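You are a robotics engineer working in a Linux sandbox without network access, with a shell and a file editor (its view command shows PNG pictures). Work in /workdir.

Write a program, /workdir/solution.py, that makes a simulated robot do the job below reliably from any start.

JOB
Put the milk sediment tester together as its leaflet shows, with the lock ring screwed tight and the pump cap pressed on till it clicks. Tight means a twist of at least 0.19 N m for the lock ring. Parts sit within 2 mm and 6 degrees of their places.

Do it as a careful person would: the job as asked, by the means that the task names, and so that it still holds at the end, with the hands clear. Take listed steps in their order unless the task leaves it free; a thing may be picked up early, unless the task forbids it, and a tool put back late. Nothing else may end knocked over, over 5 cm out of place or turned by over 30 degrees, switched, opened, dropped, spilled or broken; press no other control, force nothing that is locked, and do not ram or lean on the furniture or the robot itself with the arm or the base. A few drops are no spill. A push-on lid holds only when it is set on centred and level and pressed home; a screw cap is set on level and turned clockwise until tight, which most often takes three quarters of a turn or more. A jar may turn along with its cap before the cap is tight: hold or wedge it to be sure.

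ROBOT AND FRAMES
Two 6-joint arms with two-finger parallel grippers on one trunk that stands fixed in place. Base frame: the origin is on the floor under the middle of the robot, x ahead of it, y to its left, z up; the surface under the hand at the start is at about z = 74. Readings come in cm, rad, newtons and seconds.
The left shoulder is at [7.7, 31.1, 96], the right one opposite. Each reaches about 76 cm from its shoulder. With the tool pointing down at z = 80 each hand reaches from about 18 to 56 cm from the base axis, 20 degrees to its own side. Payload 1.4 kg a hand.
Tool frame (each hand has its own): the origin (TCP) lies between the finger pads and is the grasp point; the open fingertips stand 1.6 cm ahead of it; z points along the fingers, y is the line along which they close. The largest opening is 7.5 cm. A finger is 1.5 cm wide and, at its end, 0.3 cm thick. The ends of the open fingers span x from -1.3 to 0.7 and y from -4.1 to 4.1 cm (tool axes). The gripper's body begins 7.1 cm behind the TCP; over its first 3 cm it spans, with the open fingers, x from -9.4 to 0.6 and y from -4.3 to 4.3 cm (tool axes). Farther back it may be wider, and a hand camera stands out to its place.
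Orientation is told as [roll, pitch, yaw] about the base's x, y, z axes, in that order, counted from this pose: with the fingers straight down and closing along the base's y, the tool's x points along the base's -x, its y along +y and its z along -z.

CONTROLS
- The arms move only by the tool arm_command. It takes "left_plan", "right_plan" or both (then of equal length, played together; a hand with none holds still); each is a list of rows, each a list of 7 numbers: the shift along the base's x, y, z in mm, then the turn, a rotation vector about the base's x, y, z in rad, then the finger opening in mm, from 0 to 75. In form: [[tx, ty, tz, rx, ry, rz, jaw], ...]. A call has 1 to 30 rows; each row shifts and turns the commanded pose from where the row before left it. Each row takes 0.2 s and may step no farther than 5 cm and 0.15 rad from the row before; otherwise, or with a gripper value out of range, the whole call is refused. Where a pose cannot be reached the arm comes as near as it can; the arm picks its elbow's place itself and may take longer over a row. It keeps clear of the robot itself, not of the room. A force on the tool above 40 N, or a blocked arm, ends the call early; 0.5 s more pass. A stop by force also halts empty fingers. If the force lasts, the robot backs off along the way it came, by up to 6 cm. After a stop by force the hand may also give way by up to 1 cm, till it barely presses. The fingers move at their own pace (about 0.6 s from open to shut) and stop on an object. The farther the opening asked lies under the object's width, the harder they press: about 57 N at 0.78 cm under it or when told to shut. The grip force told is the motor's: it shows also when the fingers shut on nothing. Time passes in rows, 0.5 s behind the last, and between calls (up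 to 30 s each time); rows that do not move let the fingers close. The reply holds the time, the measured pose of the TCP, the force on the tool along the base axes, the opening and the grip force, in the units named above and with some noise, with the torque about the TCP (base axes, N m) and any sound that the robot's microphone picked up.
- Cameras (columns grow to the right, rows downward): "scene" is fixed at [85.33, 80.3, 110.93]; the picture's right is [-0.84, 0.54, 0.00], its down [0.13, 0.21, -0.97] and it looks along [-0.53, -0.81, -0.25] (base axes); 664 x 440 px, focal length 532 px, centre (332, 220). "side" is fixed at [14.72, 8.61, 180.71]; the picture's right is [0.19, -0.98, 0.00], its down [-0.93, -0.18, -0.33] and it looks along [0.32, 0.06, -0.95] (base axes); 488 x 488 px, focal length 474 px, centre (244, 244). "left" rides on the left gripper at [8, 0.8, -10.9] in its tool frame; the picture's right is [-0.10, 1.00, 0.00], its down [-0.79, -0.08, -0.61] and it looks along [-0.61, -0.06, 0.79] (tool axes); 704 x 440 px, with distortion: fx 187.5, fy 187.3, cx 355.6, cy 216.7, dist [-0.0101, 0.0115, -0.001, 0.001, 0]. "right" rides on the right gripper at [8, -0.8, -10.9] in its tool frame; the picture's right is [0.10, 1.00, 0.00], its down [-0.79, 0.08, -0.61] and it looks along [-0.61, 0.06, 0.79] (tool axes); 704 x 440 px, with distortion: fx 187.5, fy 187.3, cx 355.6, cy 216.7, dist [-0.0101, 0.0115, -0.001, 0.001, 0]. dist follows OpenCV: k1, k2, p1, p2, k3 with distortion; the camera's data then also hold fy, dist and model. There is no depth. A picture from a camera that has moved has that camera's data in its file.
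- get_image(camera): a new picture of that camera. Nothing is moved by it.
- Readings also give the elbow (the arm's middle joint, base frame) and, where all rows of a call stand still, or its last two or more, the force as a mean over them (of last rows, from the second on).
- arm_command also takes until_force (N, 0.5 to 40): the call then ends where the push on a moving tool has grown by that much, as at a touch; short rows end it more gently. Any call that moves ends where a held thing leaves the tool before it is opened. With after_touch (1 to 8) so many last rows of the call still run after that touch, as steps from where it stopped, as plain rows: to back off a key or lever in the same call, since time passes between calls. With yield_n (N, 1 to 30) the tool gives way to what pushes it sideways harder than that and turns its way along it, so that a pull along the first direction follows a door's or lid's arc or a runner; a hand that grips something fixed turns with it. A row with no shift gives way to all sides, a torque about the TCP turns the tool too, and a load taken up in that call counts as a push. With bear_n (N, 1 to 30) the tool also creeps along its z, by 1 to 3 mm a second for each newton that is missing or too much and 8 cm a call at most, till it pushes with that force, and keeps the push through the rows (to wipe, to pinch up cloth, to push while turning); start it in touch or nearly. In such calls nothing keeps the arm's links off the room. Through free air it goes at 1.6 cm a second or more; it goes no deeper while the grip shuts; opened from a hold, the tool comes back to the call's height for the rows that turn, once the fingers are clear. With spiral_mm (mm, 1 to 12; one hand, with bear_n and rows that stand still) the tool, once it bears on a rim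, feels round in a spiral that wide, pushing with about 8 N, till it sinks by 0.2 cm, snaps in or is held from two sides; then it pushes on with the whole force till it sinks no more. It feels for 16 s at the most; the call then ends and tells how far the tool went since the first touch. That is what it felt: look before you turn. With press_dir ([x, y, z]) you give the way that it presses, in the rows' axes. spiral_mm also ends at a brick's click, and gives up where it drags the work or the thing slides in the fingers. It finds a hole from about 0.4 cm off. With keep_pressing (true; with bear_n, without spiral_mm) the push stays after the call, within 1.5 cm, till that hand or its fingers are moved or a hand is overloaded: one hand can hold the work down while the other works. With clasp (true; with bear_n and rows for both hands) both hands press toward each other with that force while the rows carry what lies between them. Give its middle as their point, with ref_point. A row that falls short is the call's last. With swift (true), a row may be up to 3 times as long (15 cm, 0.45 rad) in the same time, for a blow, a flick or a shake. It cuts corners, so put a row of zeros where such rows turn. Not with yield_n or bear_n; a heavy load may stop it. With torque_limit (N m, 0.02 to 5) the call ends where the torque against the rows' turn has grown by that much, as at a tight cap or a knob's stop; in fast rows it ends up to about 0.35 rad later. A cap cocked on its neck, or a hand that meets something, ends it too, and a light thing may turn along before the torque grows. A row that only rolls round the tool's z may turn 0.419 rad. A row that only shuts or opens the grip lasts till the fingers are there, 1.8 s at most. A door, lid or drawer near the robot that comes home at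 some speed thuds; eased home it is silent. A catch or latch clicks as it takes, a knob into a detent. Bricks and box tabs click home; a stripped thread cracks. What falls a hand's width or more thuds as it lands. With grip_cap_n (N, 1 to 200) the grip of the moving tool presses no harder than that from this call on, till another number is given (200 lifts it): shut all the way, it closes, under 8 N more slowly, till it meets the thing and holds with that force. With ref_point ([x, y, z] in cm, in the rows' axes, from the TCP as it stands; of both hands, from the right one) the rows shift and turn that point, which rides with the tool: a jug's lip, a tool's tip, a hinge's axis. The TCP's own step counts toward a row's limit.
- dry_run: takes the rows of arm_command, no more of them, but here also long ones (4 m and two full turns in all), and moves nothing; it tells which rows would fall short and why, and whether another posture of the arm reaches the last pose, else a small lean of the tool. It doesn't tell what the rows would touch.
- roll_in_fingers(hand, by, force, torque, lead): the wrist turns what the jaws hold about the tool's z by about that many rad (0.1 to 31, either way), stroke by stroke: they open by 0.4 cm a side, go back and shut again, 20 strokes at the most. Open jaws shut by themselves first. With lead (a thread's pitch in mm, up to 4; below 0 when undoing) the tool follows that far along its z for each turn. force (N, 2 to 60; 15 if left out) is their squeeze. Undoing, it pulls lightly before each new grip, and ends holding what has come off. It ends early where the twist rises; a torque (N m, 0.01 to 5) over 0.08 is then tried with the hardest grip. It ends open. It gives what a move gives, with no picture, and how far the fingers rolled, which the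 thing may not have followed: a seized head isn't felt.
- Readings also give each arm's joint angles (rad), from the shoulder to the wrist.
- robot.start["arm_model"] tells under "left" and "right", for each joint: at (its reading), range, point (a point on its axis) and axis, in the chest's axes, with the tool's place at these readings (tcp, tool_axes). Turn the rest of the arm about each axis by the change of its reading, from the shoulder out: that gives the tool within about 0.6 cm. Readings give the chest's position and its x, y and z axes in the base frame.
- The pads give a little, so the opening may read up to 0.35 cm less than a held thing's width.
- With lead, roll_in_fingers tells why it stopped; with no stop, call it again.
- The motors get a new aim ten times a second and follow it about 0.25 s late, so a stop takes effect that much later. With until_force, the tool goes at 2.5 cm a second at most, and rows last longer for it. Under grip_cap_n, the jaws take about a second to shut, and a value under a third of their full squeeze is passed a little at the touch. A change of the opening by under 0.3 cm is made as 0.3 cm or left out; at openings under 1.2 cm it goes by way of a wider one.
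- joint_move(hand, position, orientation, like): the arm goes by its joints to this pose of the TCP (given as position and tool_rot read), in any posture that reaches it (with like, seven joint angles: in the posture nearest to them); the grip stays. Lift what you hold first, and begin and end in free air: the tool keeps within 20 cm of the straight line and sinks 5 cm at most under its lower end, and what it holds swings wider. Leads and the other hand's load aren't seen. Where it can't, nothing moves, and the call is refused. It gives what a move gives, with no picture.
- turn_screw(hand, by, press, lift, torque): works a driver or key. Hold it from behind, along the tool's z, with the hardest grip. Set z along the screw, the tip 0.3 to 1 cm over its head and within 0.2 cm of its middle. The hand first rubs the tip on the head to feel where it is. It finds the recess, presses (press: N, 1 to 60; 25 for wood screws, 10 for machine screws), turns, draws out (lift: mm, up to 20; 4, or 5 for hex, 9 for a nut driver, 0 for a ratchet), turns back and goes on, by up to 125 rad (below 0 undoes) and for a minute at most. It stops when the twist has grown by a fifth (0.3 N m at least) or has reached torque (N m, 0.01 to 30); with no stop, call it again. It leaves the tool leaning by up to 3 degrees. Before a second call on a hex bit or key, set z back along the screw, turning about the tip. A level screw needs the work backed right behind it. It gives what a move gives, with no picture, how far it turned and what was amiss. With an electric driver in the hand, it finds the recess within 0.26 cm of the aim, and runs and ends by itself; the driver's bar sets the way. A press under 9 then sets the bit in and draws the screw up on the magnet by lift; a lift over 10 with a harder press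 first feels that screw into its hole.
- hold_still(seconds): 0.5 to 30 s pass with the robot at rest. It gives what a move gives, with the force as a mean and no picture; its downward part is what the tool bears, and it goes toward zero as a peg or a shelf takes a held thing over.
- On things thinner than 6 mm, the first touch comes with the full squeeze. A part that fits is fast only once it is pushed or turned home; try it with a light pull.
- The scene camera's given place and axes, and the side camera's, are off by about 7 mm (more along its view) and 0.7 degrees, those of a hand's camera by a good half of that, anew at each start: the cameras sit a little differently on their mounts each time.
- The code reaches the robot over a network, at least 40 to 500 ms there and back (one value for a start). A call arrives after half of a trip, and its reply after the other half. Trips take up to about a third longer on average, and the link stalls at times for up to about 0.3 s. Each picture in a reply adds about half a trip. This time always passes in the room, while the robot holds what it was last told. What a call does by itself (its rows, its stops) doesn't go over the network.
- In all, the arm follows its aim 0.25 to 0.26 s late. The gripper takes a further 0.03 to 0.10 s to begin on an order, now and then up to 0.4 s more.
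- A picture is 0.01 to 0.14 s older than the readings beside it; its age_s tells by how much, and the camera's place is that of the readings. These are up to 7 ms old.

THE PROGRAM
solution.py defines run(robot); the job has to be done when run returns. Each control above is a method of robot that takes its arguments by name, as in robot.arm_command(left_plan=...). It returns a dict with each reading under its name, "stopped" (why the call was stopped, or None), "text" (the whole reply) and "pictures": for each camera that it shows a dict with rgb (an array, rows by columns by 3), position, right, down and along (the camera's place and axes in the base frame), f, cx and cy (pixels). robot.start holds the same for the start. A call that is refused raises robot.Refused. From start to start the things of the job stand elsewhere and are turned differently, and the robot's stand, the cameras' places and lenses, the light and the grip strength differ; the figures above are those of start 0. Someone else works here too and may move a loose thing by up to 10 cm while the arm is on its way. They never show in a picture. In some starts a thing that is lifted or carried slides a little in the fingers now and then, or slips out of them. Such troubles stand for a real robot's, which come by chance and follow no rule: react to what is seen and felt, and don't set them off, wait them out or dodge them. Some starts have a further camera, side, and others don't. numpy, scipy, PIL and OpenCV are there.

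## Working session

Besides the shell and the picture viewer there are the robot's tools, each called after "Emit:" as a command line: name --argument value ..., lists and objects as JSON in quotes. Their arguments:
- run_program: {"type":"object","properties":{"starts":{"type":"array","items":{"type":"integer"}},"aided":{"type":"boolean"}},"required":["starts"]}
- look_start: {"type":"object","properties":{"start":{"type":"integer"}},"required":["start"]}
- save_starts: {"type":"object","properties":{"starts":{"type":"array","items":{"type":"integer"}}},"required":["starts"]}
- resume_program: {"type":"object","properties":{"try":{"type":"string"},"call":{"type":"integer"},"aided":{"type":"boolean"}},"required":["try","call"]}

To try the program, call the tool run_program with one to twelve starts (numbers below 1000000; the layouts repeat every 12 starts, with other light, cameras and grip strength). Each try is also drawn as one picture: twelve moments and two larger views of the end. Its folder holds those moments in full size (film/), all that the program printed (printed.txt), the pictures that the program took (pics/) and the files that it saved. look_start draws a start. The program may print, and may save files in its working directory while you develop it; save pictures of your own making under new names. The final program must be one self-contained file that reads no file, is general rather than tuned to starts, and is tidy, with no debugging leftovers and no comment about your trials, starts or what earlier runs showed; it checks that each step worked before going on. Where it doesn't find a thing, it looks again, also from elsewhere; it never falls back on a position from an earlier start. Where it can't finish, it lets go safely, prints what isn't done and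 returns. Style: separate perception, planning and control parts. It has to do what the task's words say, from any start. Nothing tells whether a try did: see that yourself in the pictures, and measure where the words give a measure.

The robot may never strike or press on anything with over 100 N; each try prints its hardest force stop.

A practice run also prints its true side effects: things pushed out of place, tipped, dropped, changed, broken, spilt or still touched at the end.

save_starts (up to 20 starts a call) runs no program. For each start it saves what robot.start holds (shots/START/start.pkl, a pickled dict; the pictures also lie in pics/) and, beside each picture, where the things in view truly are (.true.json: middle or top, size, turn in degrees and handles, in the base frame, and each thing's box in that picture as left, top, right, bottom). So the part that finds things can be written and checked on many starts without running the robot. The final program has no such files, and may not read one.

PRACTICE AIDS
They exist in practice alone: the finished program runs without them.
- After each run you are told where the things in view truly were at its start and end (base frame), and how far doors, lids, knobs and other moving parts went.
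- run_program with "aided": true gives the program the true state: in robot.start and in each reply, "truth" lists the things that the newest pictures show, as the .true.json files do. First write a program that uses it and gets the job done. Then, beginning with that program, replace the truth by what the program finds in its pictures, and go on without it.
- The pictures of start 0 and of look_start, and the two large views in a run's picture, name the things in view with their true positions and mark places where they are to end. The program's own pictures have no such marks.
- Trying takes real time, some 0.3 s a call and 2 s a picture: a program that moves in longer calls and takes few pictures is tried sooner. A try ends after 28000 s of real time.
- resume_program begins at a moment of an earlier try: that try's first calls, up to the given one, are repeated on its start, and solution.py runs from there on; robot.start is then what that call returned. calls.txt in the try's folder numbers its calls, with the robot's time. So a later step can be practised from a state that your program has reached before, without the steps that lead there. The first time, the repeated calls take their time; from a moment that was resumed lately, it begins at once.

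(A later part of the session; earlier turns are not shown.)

```bash
cd /workdir; cat src/e_state.py src/g_control.py
```

```text
# ======================================================================================
# Perception: keeping track of the work place
# ======================================================================================

class WorkPlace:
    """What is known of the bench, kept up to date from the hands' pictures."""

    def __init__(self):
        self.parts, self.stack = parts_in_order(), []
        self.foot = self.tray = self.leaflet = self.clutter = None
        self.borders = {1: 39.0, -1: 39.0}  # how far to the foot's left and right the bench is taken to be free

    @property
    def things(self):
        return [self.foot, self.tray, *(part for part in self.parts if part.pose is not None)]

    @property
    def sieve_post(self):
        return self.tray.pose.apply(2.3 * UP)

    @property
    def next_part(self):
        """The part that is to be fitted or fastened next; None when the tester is complete."""
        return next((part for part in self.parts if part not in self.stack or part.to_fasten), None)

    def others(self, part):
        return [thing for thing in self.things if thing is not part]

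    def thing(self, shape):
        return next(thing for thing in self.things if thing.shape is shape)

    def at_turn_of(self, part):
        """The work place as it will be when all that comes before this part has been fitted."""
        later = copy.copy(self)
        later.stack = [copy.copy(earlier) for earlier in self.parts[:self.parts.index(part)]]
        for earlier in later.stack:
            earlier.pose = self.seat_of(earlier)
        later.parts = later.stack + self.parts[len(later.stack):]
        return later

    def seat_of(self, part):
        return self.foot.pose.shifted(UP * part.seat)

    def middle_of(self, gate):
        """The point to aim at: the middle of the gate, moved within its play toward the tester's axis."""
        middle = self.thing(gate.mate).pose.apply(UP * gate.height)
        inward = (self.foot.pose.p - middle) * (1, 1, 0)
        return middle + unit(inward) * min(0.6 * norm(inward), 0.6 * gate.play)

    def is_near_tester(self, point):
        return point is not None and norm((point - self.foot.pose.p)[:2]) < 8

    def is_on_tester(self, part):
        offset = part.middle - self.foot.pose.p
        return norm(offset[:2]) < 2.5 and offset[2] > 5.5

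    def is_lodged(self, part):
        """Whether the pad has sunk into the seal, where the fingers can't take it."""
        offset = part.pose.p - self.seat_of(part).p
        return part.shape is PAD and norm(offset[:2]) < 0.8 and -0.3 < offset[2] < 0.65

    def is_caught(self, part):
        """Whether a part lies threaded on the drain tube, which is closed at both ends."""
        offset = self.foot.pose.local(part.middle) - DRAIN
        return norm(offset[:2]) < part.shape.outline[:, 0].min() - 0.2 and offset[2] < 2

    def calibrate(self, views):
        """Learn the arms' errors from what the views share, and find the foot and what stands round it."""
        errors = list({id(view.errors): view.errors for view in views}.values())
        matches = [m for m in (Matches(a, b, 0.25) for a, b in itertools.combinations(views, 2)) if len(m) >= 12]
        for _ in range(8):
            solve_step([*views, *errors], [*matches, *views])
        found = find_foot(views)
        if found is None:
            return False
        for body in found:
            body.believe((5, 5, 0.02), (0.001, 0.001, 0.1), pose=Pose((*body.pose.p[:2], BENCH), axis_rot(2, heading_of(body.pose.R[:, 0]))))
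        fit(views, found, [*views, *errors, *found], (3, 2, 2, 1.5), factors=[*matches, *views])
        for one in errors:
            one.keep()
        self.foot, self.tray = found
        self.leaflet = find_leaflet(np.vstack([m.points() for m in matches]), self.foot)
        self.clutter = find_clutter(views, self.foot)
        return True

    def register(self, views, free=(), reaches=(3, 2, 1.5), learn=False):
        """Refine the views by the foot and what stands on it, together with the free bodies."""
        errors = [view.errors for view in views if learn]
        fixed = [body for body in (self.foot, self.tray, *self.stack) if body not in free]
        fit(views, [*fixed, *free], [*views, *errors, *free], reaches, self.things, views)
        for one in errors:
            one.keep()
        for view in views:
            view.errors.note_play(view)

    def locate(self, views, learn=False):
        """Register fresh views, which the arms' readings may have placed some millimetres off."""
        shifts = lattice(0.75, 0.15)
        for view in views:
            scores, counts = zip(*(Outline(view, body, self.things, 3.0).support(shifts) for body in (self.foot, self.tray, *self.stack)))
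            view.pose = view.pose.shifted(-shifts[np.argmax(sum(scores) / (sum(counts) + 50) - 0.15 * (shifts ** 2).sum(1))])
        self.register(views, learn=learn)

    def search(self, part, views, sure=0.75):
        """Look for a part all over the work place. Gives the best match, which it takes if its merit is over sure."""
        scene = [thing for thing in (*self.others(part), self.leaflet) if thing is not None]
        hints = [] if part.last_seen is None else [part.last_seen]
        heights = [5.2, part.seat + part.core[1]] if hints else []
        if part.shape is SIEVE and all(norm(hint - self.sieve_post) > 1 for hint in hints):
            hints.append(self.sieve_post)
        area = self.foot.pose @ Pose((-2, 0, 0)), (20, 38 if part.last_seen is None else 56)
        merit, pose = find_part(part, views, area, scene, self.clutter, hints, heights)
        part.pose = pose if merit > sure else None
        return merit, pose

    def lose(self, part):
        """Note that a part is not where it was thought to be, nor is anything that stood on it."""
        for lost in self.stack[self.stack.index(part):] if part in self.stack else [part]:
            lost.last_seen, lost.pose = lost.middle, None
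        self.stack = [member for member in self.stack if member.pose is not None]

    def widen_for(self, part):
        """Where a part has rolled out to the side, allow the hand a little more room beyond it."""
        across = self.foot.pose.local(part.pose.apply(surface_points(part.shape)))[:, 1]
        side = 1 if across.mean() > 0 else -1
        extent = (side * across).max()
        self.borders[side] = max(self.borders[side], min(max(self.borders[side], extent) + 1.5, extent + 6))

    def expect_at_rest(self, part):
        """Take as the prior of a loose part that it lies flat on something, where it nearly does."""
        plumb = np.sign(part.pose.axis[2]) * UP
        flat = angle_between(part.pose.axis, plumb) < deg(9)
        pose = part.pose.turned(rot_between(part.pose.axis, plumb), part.middle) if flat else part.pose
        drop = hover(Body(part.shape, pose), self.things)
        drop = drop if abs(drop) < 0.7 else 0
        return part.believe((0.5, 0.5, 0.03 if drop and flat else 0.1), 0.004 if flat else 0.04, pose=pose.shifted(-drop * UP))

    def in_sight(self, part, views, points):
        """The share of these points of a part that the best of the views shows."""
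        return max(view.sees(part.pose.apply(points), self.others(part)).mean() for view in views)

    def track(self, part, views, reach=0.6, learn=False):
        """Follow up a loose part near where it was; tells whether it is there, for all that the views show."""
        before, scene = part.pose, self.others(part)
        self.locate(views)
        if self.in_sight(part, views, surface_points(part.shape)) < 0.35:
            return True
        shifts = (lattice(reach, 0.15, FLAT) + lattice(0.3, 0.15, [UP])[:, None]).reshape(-1, 3)
        found = part.matches(views, [part.pose], shifts, scene, (0.3, 0.01))
        part.pose = max(found, key=lambda match: match[0] - 0.1 * norm(match[1].p - before.p))[1]
        if part.symmetric and part.pose.axis[2] < -0.3:
            part.pose = part.pose.turned(rot(np.pi * part.pose.R[:, 0]), part.middle)
        self.register(views, [self.expect_at_rest(part)], learn=learn)
        if part.merit(views, scene) > 0.42:
            return True
        part.pose = before
        return False

    def track_held(self, part, views):
        """Measure a held part and the top of the stack; tells whether it is there. The first view is the holding hand's."""
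        scene = self.others(part)
        part.pose = views[0].tool @ part.in_hand
        if part.pinch(part.in_hand) is None:
            return False
        self.locate(views)
        tool, pinch = views[0].tool, part.pinch(part.in_hand)
        expected, pivot = tool @ part.in_hand.shifted(pinch * (0, -1, 0)), tool.apply(pinch)
        swung = [expected.turned(rot(angle * tool.R[:, 1]), pivot) for angle in deg([0, 4, -4, 9, -9, 17, -17, 28, -28])]
        freedom = (0.12, 0.03 + 0.01 * part.grip.low, 0.12), (0.015, 0.05, 0.015), tool.R

        def worth(match):
            slide, swing = norm(match[1].apply(expected.local(pivot)) - pivot), angle_between(match[1].axis, expected.axis)
            return match[0] - 0.4 * slide / (1 + slide) - 0.3 * swing if part.pinch(tool.inverse @ match[1]) is not None else -1

        found = [(0, expected), *part.matches(views, swung[:5], lattice(part.doubt, 0.15, tool.R.T[::2]), scene, freedom)]
        part.pose = max(found, key=worth)[1]
        if part.merit(views[:1], scene) < 0.6:
            part.pose = max(found + part.matches(views, swung, lattice(1.5, 0.15, tool.R.T[::2]), scene, freedom), key=worth)[1]
        self.register(views, [part.believe(*freedom), *self.stack[-4:]], (2, 1.5))
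        in_hand, merit = views[0].tool.inverse @ part.pose, part.merit(views, scene)
        if merit < 0.28 or part.pinch(in_hand) is None:
            return False
        part.in_hand, part.doubt = in_hand, 0.15 if len(views) > 1 else 0.6
        return True

    def add_to_stack(self, part):
        """Take it that a part sits level on the stack, about where it was measured."""
        offset = (part.pose.p - self.seat_of(part).p) * (1, 1, part.shape in (LOCK, CAP))
        part.pose = self.seat_of(part).shifted(offset)
        self.stack.append(part.believe((0.03, 0.03, 0.01), 0.008 if part.shape is BARREL else 0.002))

    def inspect(self, part, views):
        """Measure a part that was let go on the stack; gives the merit of the best match."""
        scene, part.pose = self.others(part), None
        self.locate(views)
        seat = self.seat_of(part)
        poses = [Pose(seat.p + 0.5 * UP, rot_between(UP, axis)) for axis in (UP, *spread_axes([12], 6))]
        shifts = (lattice(0.3, 0.15, FLAT) + lattice(0.6, 0.15, [UP])[:, None]).reshape(-1, 3)
        anyhow = max(part.matches(views, poses, shifts, scene, (0.15, 0.05)), key=first)
        seated = part.matches(views, [seat], np.zeros((1, 3)), scene, ((0.08, 0.08, 0.02), 0.01), count=1)[0]
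        merit, part.pose = seated if seated[0] > anyhow[0] - 0.08 else anyhow
        self.register(views, [part.believe(0.08, 0.015), *self.stack[-4:]], (2, 1.5))
        return merit if part.pose.p[2] > seat.p[2] - 0.3 else 0

    def check_stack(self, views):
        """Make sure, as far as the views show it, that the part that was fitted last is still in its place."""
        for top in self.stack[-1:]:
            if agreement(views, top, self.things)[1] > 20 and top.merit(views, self.others(top)) < 0.3:
                self.lose(top)
                raise Failure(f"the {top.name} is no longer in its place")

    def missing(self, view):
        """The loose parts whose places are in plain sight and don't show their colour."""

        def is_missing(part):
            probes = part.pose.apply(part.probes) + lattice(0.6, 0.6, FLAT)[:, None]
            return (self.in_sight(part, [view], surface_points(part.shape)) > 0.9
                    and max(part.colour.likeness(view, X, shaded=True).mean() for X in probes) < 0.15)

        return [part for part in self.parts if part.pose is not None and part not in self.stack and part.shape is not SIEVE and is_missing(part)]

    def fault_of(self, part):
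        """What is wrong with the way a part sits on the stack, if anything."""
        offset = part.pose.p - self.seat_of(part).p
        if offset[2] > {LOCK: 0.85, CAP: 0.4}.get(part.shape, 0.15) or angle_between(part.pose.axis, UP) > deg(4.5):
            return "it does not sit properly"
        if norm(offset[:2]) > part.tolerance:
            part.tolerance += 0.02
            return "it is off centre"
        return None


# ======================================================================================
# Control: the robot's hands
# ======================================================================================

STILL = np.zeros(6)


class Link:
    """The line to the robot. It keeps the latest readings and what has been heard."""

    def __init__(self, robot):
        self.robot, self.readings, self.sounds = robot, robot.start, []

    def call(self, name, **arguments):
        try:
            reply = getattr(self.robot, name)(**arguments)
        except self.robot.Refused as refusal:
            raise Failure(f"the robot refused {name}: {refusal}") from None
        self.sounds += [line for line in reply["text"].splitlines() if line.startswith("heard")]
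        if "left_position" in reply:
            self.readings = reply
        return reply

    def rest(self, seconds=0.5):
        self.call("hold_still", seconds=seconds)

    def tool(self, name):
        roll, pitch, yaw = self.readings[name + "_tool_rot"]
        return Pose(self.readings[name + "_position"], tool_axes(yaw, -pitch, roll))


def paced(arm, curve, speed):
    """Joint angles for the rows of a move along a curve that starts and ends gently; speed is in cm a row."""
    curve = np.vstack([np.linspace(a, b, 6, endpoint=False) for a, b in zip(curve, curve[1:])] + [curve[-1]])
    tools = arm.forward(curve)
    steps = np.array([tools[k + 1].minus(tools[k]) for k in range(len(curve) - 1)])
    effort = np.maximum(norm(steps[:, :3], axis=1) / speed, norm(steps[:, 3:], axis=1) / min(0.11, 0.06 * speed))
    effort = np.r_[0, np.cumsum(effort + 1e-9)]
    n = int(np.ceil(effort[-1])) + (2 if effort[-1] > 2 else 0)
    pace = np.minimum(np.minimum(np.arange(n) + 1, n - np.arange(n)), 3)
    at = np.r_[0, np.cumsum(pace)] / pace.sum() * effort[-1]
    return np.stack([np.interp(at, effort, joint) for joint in curve.T], 1)


class Hand:
    """One arm with its gripper and camera. Poses are true ones; joints are as the robot reads them."""
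    BACKLASH = deg([0.18, 0, 0, 0, 0.2, 0])  # how far a link trails its motor
    SLIM = 1.5  # the opening at which idle fingers are least in the way

    def __init__(self, link, name):
        start = link.readings
        self.link, self.name, self.side = link, name, 1 if name == "left" else -1
        self.arm = Arm(start["arm_model"][name], np.array(start["chest position"]))
        self.first_shot = start["pictures"][name], link.tool(name), self.opening
        self.stated_mount = link.tool(name).inverse @ View(start["pictures"][name]).pose
        self.errors = ArmErrors(self.arm, self.stated_mount)
        self.jaw, self.slack, self.asked = 7.5, np.zeros(6), np.zeros(3)
        self.motors, self.heeded = self.arm.inverse(link.tool(name)), start
        self.other = self.load = None
        self.tried = []  # poses that it has worked from on the present part; another attempt prefers others

    def reading(self, what):
        return np.array(self.link.readings[f"{self.name}_{what}"], float)

    @property
    def opening(self):
        return float(self.reading("opening"))

    def heed(self, tool):
        """Take in a new reading of the tool's pose."""
        motors = self.arm.inverse(tool)
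        self.slack = (self.slack + motors - self.motors).clip(-self.BACKLASH, self.BACKLASH)
        self.motors, self.heeded = motors, self.link.readings

    @property
    def joints(self):
        if self.heeded is not self.link.readings:
            self.heed(self.link.tool(self.name))
        return self.motors - self.slack

    @property
    def pose(self):
        return self.errors.tool(self.joints)

    @property
    def strain(self):
        """How far the command is ahead of the tool; only its changes mean something."""
        return self.asked - self.link.tool(self.name).p

    def picture(self):
        picture = self.link.call("get_image", camera=self.name)["pictures"][self.name]
        self.heed(self.link.tool(self.name))
        self.heed(View(picture).pose @ self.stated_mount.inverse)
        return picture

    def view(self, picture=None):
        other = Body(Gripper(self.other.opening), self.other.pose)
        return HandView(picture or self.picture(), self.errors, self.joints, Gripper(self.opening), [other])

    def calibrate_camera(self):
        self.set_jaw(self.SLIM)
        self.errors.mount = camera_mount([self.first_shot, (self.picture(), self.arm.forward(self.motors), self.opening)])

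    def command(self, steps, **options):
        """Shift and turn the commanded pose by these steps. Gives the reason of a stop, if there is one."""
        self.asked = self.asked + np.sum(steps, 0)[:3]
        rows = [[*(10 * step[:3]).tolist(), *step[3:].tolist(), 10 * self.jaw] for step in np.array(steps)]
        for k in range(0, len(rows), 30):
            stopped = self.link.call("arm_command", **{self.name + "_plan": rows[k:k + 30]}, **options)["stopped"]
            if stopped:
                return stopped

    def steps(self, curve, speed):
        poses = self.arm.forward(paced(self.arm, curve, speed))
        return [poses[k + 1].minus(poses[k]) for k in range(len(poses.p) - 1)]

    def run_free(self, steps):
        """Make a move on which nothing should stop the hand, and in which it should keep what it holds."""
        stopped = self.command([*steps, STILL, STILL])
        if self.load is not None and not self.holds(self.load):
            raise Failure("it slipped out of the fingers")
        if stopped:
            raise Failure(f"the {self.name} arm was stopped: {stopped}")

    def move(self, curve, speed=3.0):
        self.run_free(self.steps(np.vstack([self.joints, curve]), speed))

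    def glide(self, goal, speed=1.0):
        """Move the tool to a pose in a straight line."""
        start = self.pose
        step = goal.minus(start)
        shares = np.linspace(0, 1, 2 + int(norm(step[:3]) / 2))[1:]
        self.move([self.errors.readings_for(start.stepped(share * step)) for share in shares], speed)

    def settle(self, goal, tolerance):
        """Correct the command, against the joints' friction and sag, until the readings show the tool at the goal."""
        if norm(goal.p - self.pose.p) > 0.8 or norm(goal.minus(self.pose)[3:]) > 0.05:
            self.glide(goal)
        easy = self.strain
        for _ in range(10):
            miss = goal.minus(self.pose)
            askew = norm(miss[3:]) > 0.014
            if not askew and (np.abs(miss[:3]) < tolerance).all():
                return
            if norm(self.strain - easy) > 1.6:
                self.shift(easy - self.strain)
                raise Failure("something is in the hand's way")
            self.run_free([miss * np.repeat([0.85, askew], 3) / max(1, norm(miss[:3]), 10 * norm(miss[3:]))])
        if (self.strain - easy)[2] < -0.3:
            self.shift(easy - self.strain)

    def sink(self, point, rim, depth, play):
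        """Lower a point of the tool to depth under the middle of a rim, in short steps that keep it in line.

        It gives up gently at whatever is in the way, and takes its weight off that again.
        """
        start, easy, waits, bent = self.pose, self.strain, 0, False
        for _ in range(40):
            offset, lag = self.pose.apply(point) - rim, (easy - self.strain)[2]
            bent = norm(self.pose.minus(start)[3:]) > deg(1.4)  # the soft wrist is the first to give way
            if offset[2] < 0.04 - depth or lag > 0.75 or bent:
                break
            wait = 0 < offset[2] < 0.3 and norm(offset[:2]) > play and waits < 5
            down = 0 if wait else min(0.13 + 0.25 * abs(offset[2]), 0.6, offset[2] + depth + 0.06) + 0.3 * max(lag, 0)
            self.shift(np.r_[-0.65 * offset[:2], -down])
            waits += wait
            if (self.pose.apply(point) - rim)[2] < offset[2] - 0.1:
                easy = self.strain
        if bent or (easy - self.strain)[2] > 0.5:
            self.shift(easy - self.strain - 0.1 * UP)

    def lift(self, height):
        """Raise the tool straight up, by the readings: a centimetre of the command may go in overcoming friction."""
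        goal = self.pose.p[2] + height
        for _ in range(5):
            if self.pose.p[2] < goal - 0.05:
                self.shift(UP * min(goal + 0.3 - self.pose.p[2], 0.8))

    def shift(self, step):
        self.run_free([np.r_[step, 0, 0, 0]])

    def await_fingers(self):
        for _ in range(10):
            before = self.opening
            self.link.rest()
            if abs(self.opening - before) < 0.03:
                break

    def set_jaw(self, opening):
        opening = float(min(opening, 7.5))
        if abs(opening - self.jaw) > 0.01:
            options = {"grip_cap_n": 20} if opening < self.jaw else {}
            self.jaw = opening
            self.command([STILL] * 3, **options)
            self.await_fingers()

    def shut(self, force):
        self.jaw = 0.0
        self.command([STILL] * 5, grip_cap_n=force)
        self.await_fingers()

    def twist(self, axis_point):
        """The torque on the tool about an upright axis through this point, in N m."""
        lever = (self.pose.p - axis_point) / 100
        return (self.reading("ft_torque") + np.cross(lever, self.reading("wrist_force")))[2]

    def holds(self, part):
        return -0.45 < self.opening - part.grip.width < 0.35
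```

```bash
cd /workdir; cat src/f_plan.py
```

```text
# ======================================================================================
# Planning: clearances, routes, grasps and viewpoints
# ======================================================================================

def box_body(frame, low, high):
    low, high = np.array(low, float), np.array(high, float)
    return Body(Block(high - low, 0.1, 0), frame @ Pose((*(low + high)[:2] / 2, low[2])))


TRUNK = box_body(Pose(), (-30, -50, 0), (12, 50, 91))


def obstacles(place, but=None):
    """The known things, and the room that is left to whatever stands beside and behind the work place."""
    if place.foot is None:
        return [TRUNK]
    frame, left, right = place.foot.pose, place.borders[1], -place.borders[-1]
    beside = [((-40, left, 0), (40, 99, 10)), ((-40, -99, 0), (40, right, 10)), ((-40, -99, 0), (40, min(right - 4, -55), 35)),
              ((15, 33, 0), (60, 99, 28)), ((15, -99, 0), (60, -33, 28))]
    drain = box_body(frame, (4, -0.6, 0), DRAIN + (0.5, 0.6, 3.2))
    behind = place.leaflet or box_body(frame, (12, -33, 0), (60, 33, 28))
    maybe_fitted = [Body(part.shape, place.seat_of(part)) for part in place.parts if part.pose is None and place.is_near_tester(part.last_seen)]
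    return [TRUNK, drain, behind, *(box_body(frame, *box) for box in beside), *place.others(but), *maybe_fitted]


class ArmBulk:
    """An arm as an obstacle for the other one, with the berth that the robot itself keeps."""
    HAND = np.array([(-1, 0, -1, 4), (-3.5, 0, -6, 6), (-4.4, 0, -12, 5.5), (-4.4, 0, -17, 4.5), (2.5, 0, -11, 3), (8.5, 0, -11.8, 2.5)])
    BERTH = 1.5

    def __init__(self, hand, joints):
        tools = hand.errors.tool(np.atleast_2d(joints))
        links, radii = hand.arm.link_spheres(np.atleast_2d(joints) + hand.errors.values[:6])
        self.middles = np.concatenate([tools.apply(self.HAND[:, :3]), links], 1).reshape(-1, 3)
        self.radii = np.tile(np.r_[self.HAND[:, 3], radii], len(links)) + self.BERTH

    def gap(self, X):
        return (cdist(X.reshape(-1, 3), self.middles) - self.radii).min(1).reshape(X.shape[:-1])


class Space:
    """The room that an arm has, with its fingers at one opening and perhaps a part in them."""

    def __init__(self, hand, obstacles, opening, load=None, floor=BENCH):
        self.arm, self.errors, self.tried, self.obstacles, self.floor = hand.arm, hand.errors, hand.tried, obstacles, floor
        self.spheres = Gripper(opening).spheres
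        if load is not None:
            self.spheres = np.vstack([self.spheres, np.pad(load.in_hand.apply(surface_points(load.shape)), ((0, 0), (0, 1)))])

    def gaps(self, q):
        """For each row of joint angles, the gap at each sphere of the hand and the arm."""
        links, radii = self.arm.link_spheres(q + self.errors.values[:6])
        X = np.concatenate([self.errors.tool(q).apply(self.spheres[:, :3]), links], 1)
        return np.min([X[..., 2] - self.floor, *(body.gap(X) for body in self.obstacles)], 0) - np.r_[self.spheres[:, 3], radii]

    def clearance(self, q):
        return self.gaps(q).min(1)

    def over_floor(self, tools):
        """How high the hand's lowest point is over the floor, at each of the poses."""
        return (tools.apply(self.spheres[:, :3])[..., 2] - self.spheres[:, 3]).min(-1) - self.floor

    def span(self, a, b):
        """About how far the hand travels between two sets of joint angles."""
        return norm((a - b) * (45, 45, 35, 25, 20, 10), axis=-1)


def plan_route(space, start, goal):
    """Joint angles to pass, in straight lines, on a short way to the goal that is as clear as can be had."""
    for margin, growth in ((2.0, 0.15), (1.5, 0.06), (0.7, 0.0)):
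        route = route_with(space, start, goal, margin, growth)
        if route is not None:
            return route
    raise Failure("there is no clear way for the arm")


def route_with(space, start, goal, margin, growth):
    """A route that keeps the margin, or near its ends gains clearance at this rate; None if there is none."""
    ends = space.errors.tool(np.array([start, goal]))
    rise, back, end = combinations([0, 3, 7, 13, 20], [0, 3, 7, 13], [0, 1])
    vias = ends[end].shifted(np.outer(rise, UP) + back[:, None] * unit((space.arm.base - ends.p[end]) * (1, 1, 0)))
    swivel, reach, tilt = combinations(np.linspace(start[0], goal[0], 3), [24, 34], deg([10, 40]))
    homes = Pose(space.arm.base + reach[:, None] * level(swivel) + UP * (BENCH + 26), tool_axes(swivel, tilt))
    nodes = np.vstack([space.errors.readings_for(vias[rise + back > 0]), space.errors.readings_for(homes)])
    nodes = np.vstack([start, goal, nodes[space.arm.leeway(nodes) > deg(2)]])
    at_ends = space.clearance(nodes[:2]) - 0.2

    def clear(q):
        growing = [gap + growth * space.span(q, at) for gap, at in zip(at_ends, nodes)]
        return space.clearance(q) >= np.minimum(margin, np.minimum(*growing))

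    nodes = nodes[clear(nodes)]
    costs, checked = space.span(nodes[:, None], nodes) + 4, set()
    while True:
        lengths, before = dijkstra(costs, indices=0, return_predecessors=True)
        if not np.isfinite(lengths[1]):
            return None
        path = [1]
        while path[0]:
            path.insert(0, before[path[0]])
        legs = [leg for leg in zip(path, path[1:]) if leg not in checked]
        if not legs:
            return nodes[path[1:]]
        for a, b in legs:
            checked.add((a, b))
            if not clear(np.linspace(nodes[a], nodes[b], 2 + int(costs[a, b] / 1.5))).all():
                costs[a, b] = costs[b, a] = np.inf
                break


def way_out(tool):
    """The direction in which open fingers leave a part."""
    return unit(UP - tool.axis)


def access(tools, rise):
    """Shifts from a tool's pose at a part along the ways in and out: with open fingers, and up with the part."""
    return [0 * UP, 3 * way_out(tools), 6 * way_out(tools), *np.outer(np.linspace(3, rise, 1 + int(rise / 5)), UP)]


def awkwardness(space, tools, shifts, allowance=0.15):
    """How ill each pose suits the arm, counting the poses shifted from it too; infinite if it won't do."""
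    q = np.array([space.errors.readings_for(tools.shifted(shift)) for shift in shifts])
    leeway = space.arm.leeway(q).min(0)
    cost = 3 * (1 - leeway / deg(16)).clip(min=0) ** 2 + 0.5 * (q[0, :, 4] - np.pi / 2) ** 2 + 0.15 * q[0, :, 5] ** 2
    cost[(leeway < deg(3)) | (space.over_floor(tools) < -allowance)] = np.inf
    for pose in space.tried:
        cost += 1.5 * np.exp(-((tools.p - pose.p) ** 2).sum(1) / 9 - 4 * ((tools.R - pose.R) ** 2).sum((1, 2)))
    tips = np.flatnonzero(space.spheres[:, 2] > -0.5)
    near, far = np.full((2, len(cost)), 9.0)
    for stage in q:
        rows = np.flatnonzero(np.isfinite(cost))
        gaps = space.gaps(stage[rows])
        near[rows] = np.minimum(near[rows], gaps[:, tips].min(1))
        far[rows] = np.minimum(far[rows], np.delete(gaps, tips, 1).min(1))
        cost[np.minimum(near, far) < -allowance] = np.inf
    return cost + 6 * (0.25 - near).clip(min=0) + 3 * (1 - far / 1.2).clip(min=0) ** 2


class Holds:
    """The ways to hold a part: tool poses in its frame, by kind (rows) and by azimuth (columns)."""
    ANGLES = deg([-90, -75, -60, -45, -30, -20, -10, 0, 10, 20, 25, 30, 35, 40, 45, 50, 53, 56, 59, 62, 66, 70, 75, 80, 90])
    INVERTED_ANGLES = deg([-78, -66, -55, -45, -35, 0, 20, 30, 40, 50, 56, 66, 78])
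    BALL_ANGLES = deg([-135, -110, -90, -65, -40, 0, 25, 45, 60, 75, 90, 100, 110, 120, 130, 138])
    BALL_SKEWS = deg([0, 12, -12, 24, -24, 36, -36, 48, -48])  # of the line along which the fingers close, out of square with the axis
    AZIMUTHS = deg(np.arange(0, 360, 10))

    def __init__(self, part):
        grip, shape = part.grip, part.shape
        self.opening = min(grip.width + 1.5, 7.5)
        tools, angles = [self.tools_at(self.ANGLES, grip.depth, grip.low)], [self.ANGLES]
        if grip.low_inverted is not None:
            inverted = Pose(UP * shape.height, axis_rot(0, np.pi))
            tools.append(inverted @ self.tools_at(self.INVERTED_ANGLES, grip.depth, grip.low_inverted))
            angles.append(np.pi - self.INVERTED_ANGLES)
        costs = [((angle - deg(grip.angle)) / deg(25)) ** 2 for angle in angles]
        if shape.ball:
            skews, slants = combinations(self.BALL_SKEWS, self.BALL_ANGLES)
            R = axis_rot(2, self.AZIMUTHS) @ (axis_rot(0, skews) @ tool_axes(0, slants))[:, None]
            tools.append(Pose(UP * shape.ball[1] - times(R, (-0.1, 0, 0.9)), R))
            costs.append(20 + 10 * np.abs(skews))
        self.tools = Pose(np.concatenate([t.p for t in tools]), np.concatenate([t.R for t in tools]))
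        spheres = Gripper(self.opening).spheres
        room = (shape.gap(self.tools[:, 0].apply(spheres[:, :3])) - spheres[:, 3]).min(1)
        self.costs = np.where(room > 0, np.concatenate(costs), np.inf)

    @classmethod
    def tools_at(cls, angles, depth, low, azimuths=None):
        azimuths = cls.AZIMUTHS if azimuths is None else azimuths
        angle, azimuth = np.meshgrid(angles, azimuths, indexing="ij")
        inset = np.where(angle > 0, np.clip(0.6 * np.cos(angle) ** 2, depth, 2 * depth), 0.6)
        point = Gripper.CORNER - inset[..., None] * (1, 0, 0) - (0, 0, depth)
        height = low + depth * np.cos(angle) + inset * np.abs(np.sin(angle))
        R = tool_axes(azimuth, angle)
        return Pose(height[..., None] * UP - times(R, point), R)

    def rate(self, space, pose, rise, kinds=None):
        """The awkwardness of each hold with the part at this pose, where it must also move up by rise."""
        costs = np.full(self.tools.p.shape[:2], np.inf)
        kinds = np.isfinite(self.costs if kinds is None else self.costs + kinds)
        tools = pose @ self.tools[kinds]
        tools = Pose(tools.p.reshape(-1, 3), tools.R.reshape(-1, 3, 3))
        costs[kinds] = (awkwardness(space, tools, access(tools, rise)) + 4 * tools.R[:, 2, 1] ** 2).reshape(-1, len(self.AZIMUTHS))
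        return costs


@dataclasses.dataclass
class Transfer:
    """One carry of a part: by which hand, how held, and to its seat or else to a stage."""
    hand: object
    opening: float
    hold: Pose
    stage: Pose = None
    cost: float = 0.0


def entry_rise(place, part):
    """How far over its seat a part begins its way down."""
    gate = part.gates[0]
    return {other.shape: other.seat for other in place.parts}.get(gate.mate, 0) + gate.height + 2.5 - part.seat


def crowding(hand, tools):
    """A cost for tool poses at the tester that leave the other hand no good view from the side."""
    wanted = heading_of(tools.p - hand.arm.base) - hand.side * deg(15)
    return 2 * wrapped(heading_of(tools.R[..., 1]) - np.pi / 2 - wanted) ** 2


def blindness(space, part, tools, place):
    """A cost for tool poses from which other things hide the part from the hand's camera."""
    eyes = (tools @ space.errors.mount).p
    points = part.pose.apply(part.probes[::3] + 0.2 * UP)
    hidden = np.zeros((len(points), *eyes.shape[:-1]), bool)
    for (k, point), thing in itertools.product(enumerate(points), place.others(part)):
        if thing.gap(point) < 15:
            hidden[k] |= thing.hides(eyes.reshape(-1, 3), point).reshape(eyes.shape[:-1])
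    return 1.5 * hidden.mean(0) ** 2


def best_transfer(place, part, hands, later=None):
    """The best way to take a part to its seat, or to a stage from which there is a better one.

    With later, the work place as it will be at the part's turn, it is taken to a stage in any case.
    """
    holds, seat, then = Holds(part), place.seat_of(part), later or place
    spaces = [Space(hand, obstacles(place, but=part), holds.opening) for hand in hands]
    picks = np.array([holds.rate(space, part.pose, 3) + blindness(space, part, part.pose @ holds.tools, place) for space in spaces])
    seats = np.array([holds.rate(Space(hand, obstacles(then, but=part), holds.opening), seat, entry_rise(then, part))
                      + crowding(hand, seat @ holds.tools) for hand in hands])
    seats -= min(seats.min(), 1e9)

    def best(starts, ends, stage=None):
        costs = starts.min(2) + ends.min(2) + holds.costs * (1 if stage is None else 0.1)
        h, kind = np.unravel_index(costs.argmin(), costs.shape)
        return Transfer(hands[h], holds.opening, holds.tools[kind, starts[h, kind].argmin()], stage, costs[h, kind])

    options = [] if later else [best(picks, seats)]
    if later or options[0].cost > 6:
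        useful = np.minimum(*(np.where(costs < costs.min() + 3, 0, np.inf) for costs in (picks.min(2), seats.min(2) + holds.costs)))
        for stage in stages(place, part, hands):
            there = np.array([holds.rate(space, stage, 3, kinds) for space, kinds in zip(spaces, useful)])
            options.append(best(picks, there, stage))
            options[-1].cost += best(there, seats).cost + 4 + 0.02 * norm(stage.p - part.pose.p) - 0.5 * min(options[-1].cost, 6)
    return min(options, key=lambda option: option.cost, default=Transfer(None, 0, None, cost=np.inf))


def plan_transfer(place, hands):
    """The part to move next, and how. One that lies on the tester, or that it would shut in, is moved away beforehand."""
    part = place.next_part
    for waiting in place.parts[:place.parts.index(part):-1]:
        if place.is_on_tester(waiting):
            return waiting, best_transfer(place, waiting, hands, place.at_turn_of(waiting))
    if part.shape is BARREL:
        for waiting in place.parts[place.parts.index(part) + 1:]:
            later = place.at_turn_of(waiting)
            cost = best_transfer(later, waiting, hands).cost
            if cost > 8 and (early := best_transfer(place, waiting, hands, later)).cost < cost - 2:
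                return waiting, early
    return part, best_transfer(place, part, hands)


def plan_setting(space, hand, part, goals, rise):
    """The tool pose that best sets a held part at one of the goals, turned anyhow about its own axis; or just over it."""
    spins = axis_rot(2, deg(np.arange(0, 360, 5)))
    options = [goal @ Pose(np.zeros((len(spins), 3)), spins) @ part.in_hand.inverse for goal in goals]
    tools = Pose(np.vstack([o.p for o in options]), np.vstack([o.R for o in options]))
    drops = (-space.over_floor(tools) - 0.1).clip(0, 2)
    tools = tools.shifted(np.outer(drops, UP))
    costs = awkwardness(space, tools, access(tools, rise), 0.35) + 4 * tools.R[:, 2, 1] ** 2 + crowding(hand, tools) + 4 * drops
    if not np.isfinite(costs.min()):
        raise Failure("it can't be set down as it is held")
    return tools[costs.argmin()]


def free_spots(place, part):
    """Spots on the bench with room for the part and a hand round it, the roomiest first."""
    spots = place.foot.pose.apply(np.array(combinations(np.arange(-14, 3, 2), np.arange(-26, 27, 2), [0])).T)
    room = np.min([body.gap(spots + UP * z) for body in obstacles(place, but=part) for z in (0.3, 2.5)], 0)
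    order = np.argsort(-np.minimum(room, 9) + 0.05 * norm(spots - part.pose.p, axis=1))
    return spots[order][room[order] > part.shape.radius + 2]


def on_bench(shape, spot, axis):
    """The pose in which a shape with its axis this way touches the bench at a spot."""
    body = Body(shape, Pose(spot - 0.5 * shape.height * axis, rot_between(UP, axis)))
    return body.pose.shifted(UP * (BENCH - lowest(body)))


def stages(place, part, hands):
    """Poses in which the part could be laid down for a new hold."""
    spots = free_spots(place, part)
    for hand in hands:
        near = spots[np.abs(norm((spots - hand.arm.base)[:, :2], axis=1) - 36) < 6]
        for spot in near[:1]:
            radial = heading_of(spot - hand.arm.base)
            for axis in (UP, *level(radial + deg([0, 45, -45, 90, -90, 180]))):
                if axis[2] or part.shape.height > 2:
                    yield on_bench(part.shape, spot, axis)


def plan_viewpoint(space, probe, targets, scene, distances, elevations, across=None):
    """Joint angles from which the hand's camera sees the targets well; if asked, at right angles to a heading."""
    azimuth, elevation, distance, pan, dip = combinations(deg(np.arange(-135, 136, 15)), deg(elevations), distances,
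                                                          deg([-40, -20, 0, 20, 40]), deg([12, 26]))
    eyes = targets.mean(0) + distance[:, None] * (np.outer(np.sin(elevation), UP) - np.cos(elevation)[:, None] * level(azimuth))
    R = tool_axes(azimuth + pan, np.pi / 2 - elevation - dip)
    tools = Pose(eyes - R @ space.errors.mount.p, R)
    q = space.errors.readings_for(tools)
    leeway = space.arm.leeway(q)
    cost = 0.12 * distance + 2 * np.abs(elevation - deg(elevations[0])) + (1 - leeway / deg(15)).clip(min=0) ** 2 + 0.3 * (q[:, 4] - np.pi / 2) ** 2
    if across is not None:
        cost += 3 * np.cos(azimuth - across) ** 2
    order = np.argsort(cost)
    order = order[leeway[order] > deg(4)]
    order = order[space.clearance(q[order]) > 1.5][:40]
    if not len(order):
        raise Failure("there is no place to look from")
    for k in order:
        probe.pose = tools[k] @ space.errors.mount
        cost[k] += 4 * (1 - probe.sees(targets, scene).mean())
    return q[order[cost[order].argmin()]]


def plan_touch(place, part, point, hands):
    """The hand, and its pose, with which to touch a point of a part from above."""
    R = tool_axes(*combinations(deg(np.arange(-120, 121, 15)), deg([12, 22, 32, 42])))
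    tools = Pose(point - R @ Gripper.TIP, R)
    costs = np.array([awkwardness(Space(hand, obstacles(place, but=part), 0), tools, [UP, 5 * UP]) for hand in hands])
    if not np.isfinite(costs.min()):
        raise Failure("there is no way to reach it")
    h, k = np.unravel_index(costs.argmin(), costs.shape)
    return hands[h], tools[k]


def plan_strokes(place, ring, hands):
    """The hand for screwing the ring, and its poses along a stroke with the ring at z = 0."""
    headings, best = deg(np.arange(130, -131, -5)), (np.inf,)
    for hand, tilt in itertools.product(hands, deg([63, 66, 69])):
        space = Space(hand, obstacles(place, but=ring), 7.5)
        tools = Holds.tools_at([tilt], 0.9, 2.7, headings)[0].shifted(place.foot.pose.p)
        costs = awkwardness(space, tools.shifted(UP * ring.seat), [0 * UP, UP])
        for count in (21, 17, 13, 9):
            worst = np.lib.stride_tricks.sliding_window_view(costs, count).max(1)
            k = worst.argmin()
            best = min(best, (worst[k] + 40 / count, hand, tools[k:k + count]), key=first)
    if not np.isfinite(best[0]):
        raise Failure("there is no room to turn it")
    return best[1:]


def plan_press(place, cap, hands):
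    """The hold on the cap with which a push down asks least of the soft wrist."""
    holds, best = Holds(cap), (np.inf,)
    for hand in hands:
        costs = holds.rate(Space(hand, obstacles(place, but=cap), holds.opening), cap.pose, 3)
        for index in zip(*np.nonzero(np.isfinite(costs[:len(Holds.ANGLES)]) & (Holds.ANGLES[:, None] > deg(28)))):
            q = hand.errors.readings_for(cap.pose @ holds.tools[index])
            levers = hand.arm.jacobian(q + hand.errors.values[:6], cap.pose.p)[2]
            cost = costs[index] + 0.5 * np.abs(levers[3:]).max()
            best = min(best, (cost, Transfer(hand, holds.opening, holds.tools[index])), key=first)
    if not np.isfinite(best[0]):
        raise Failure("there is no way to take hold of it")
    return best[1]
```

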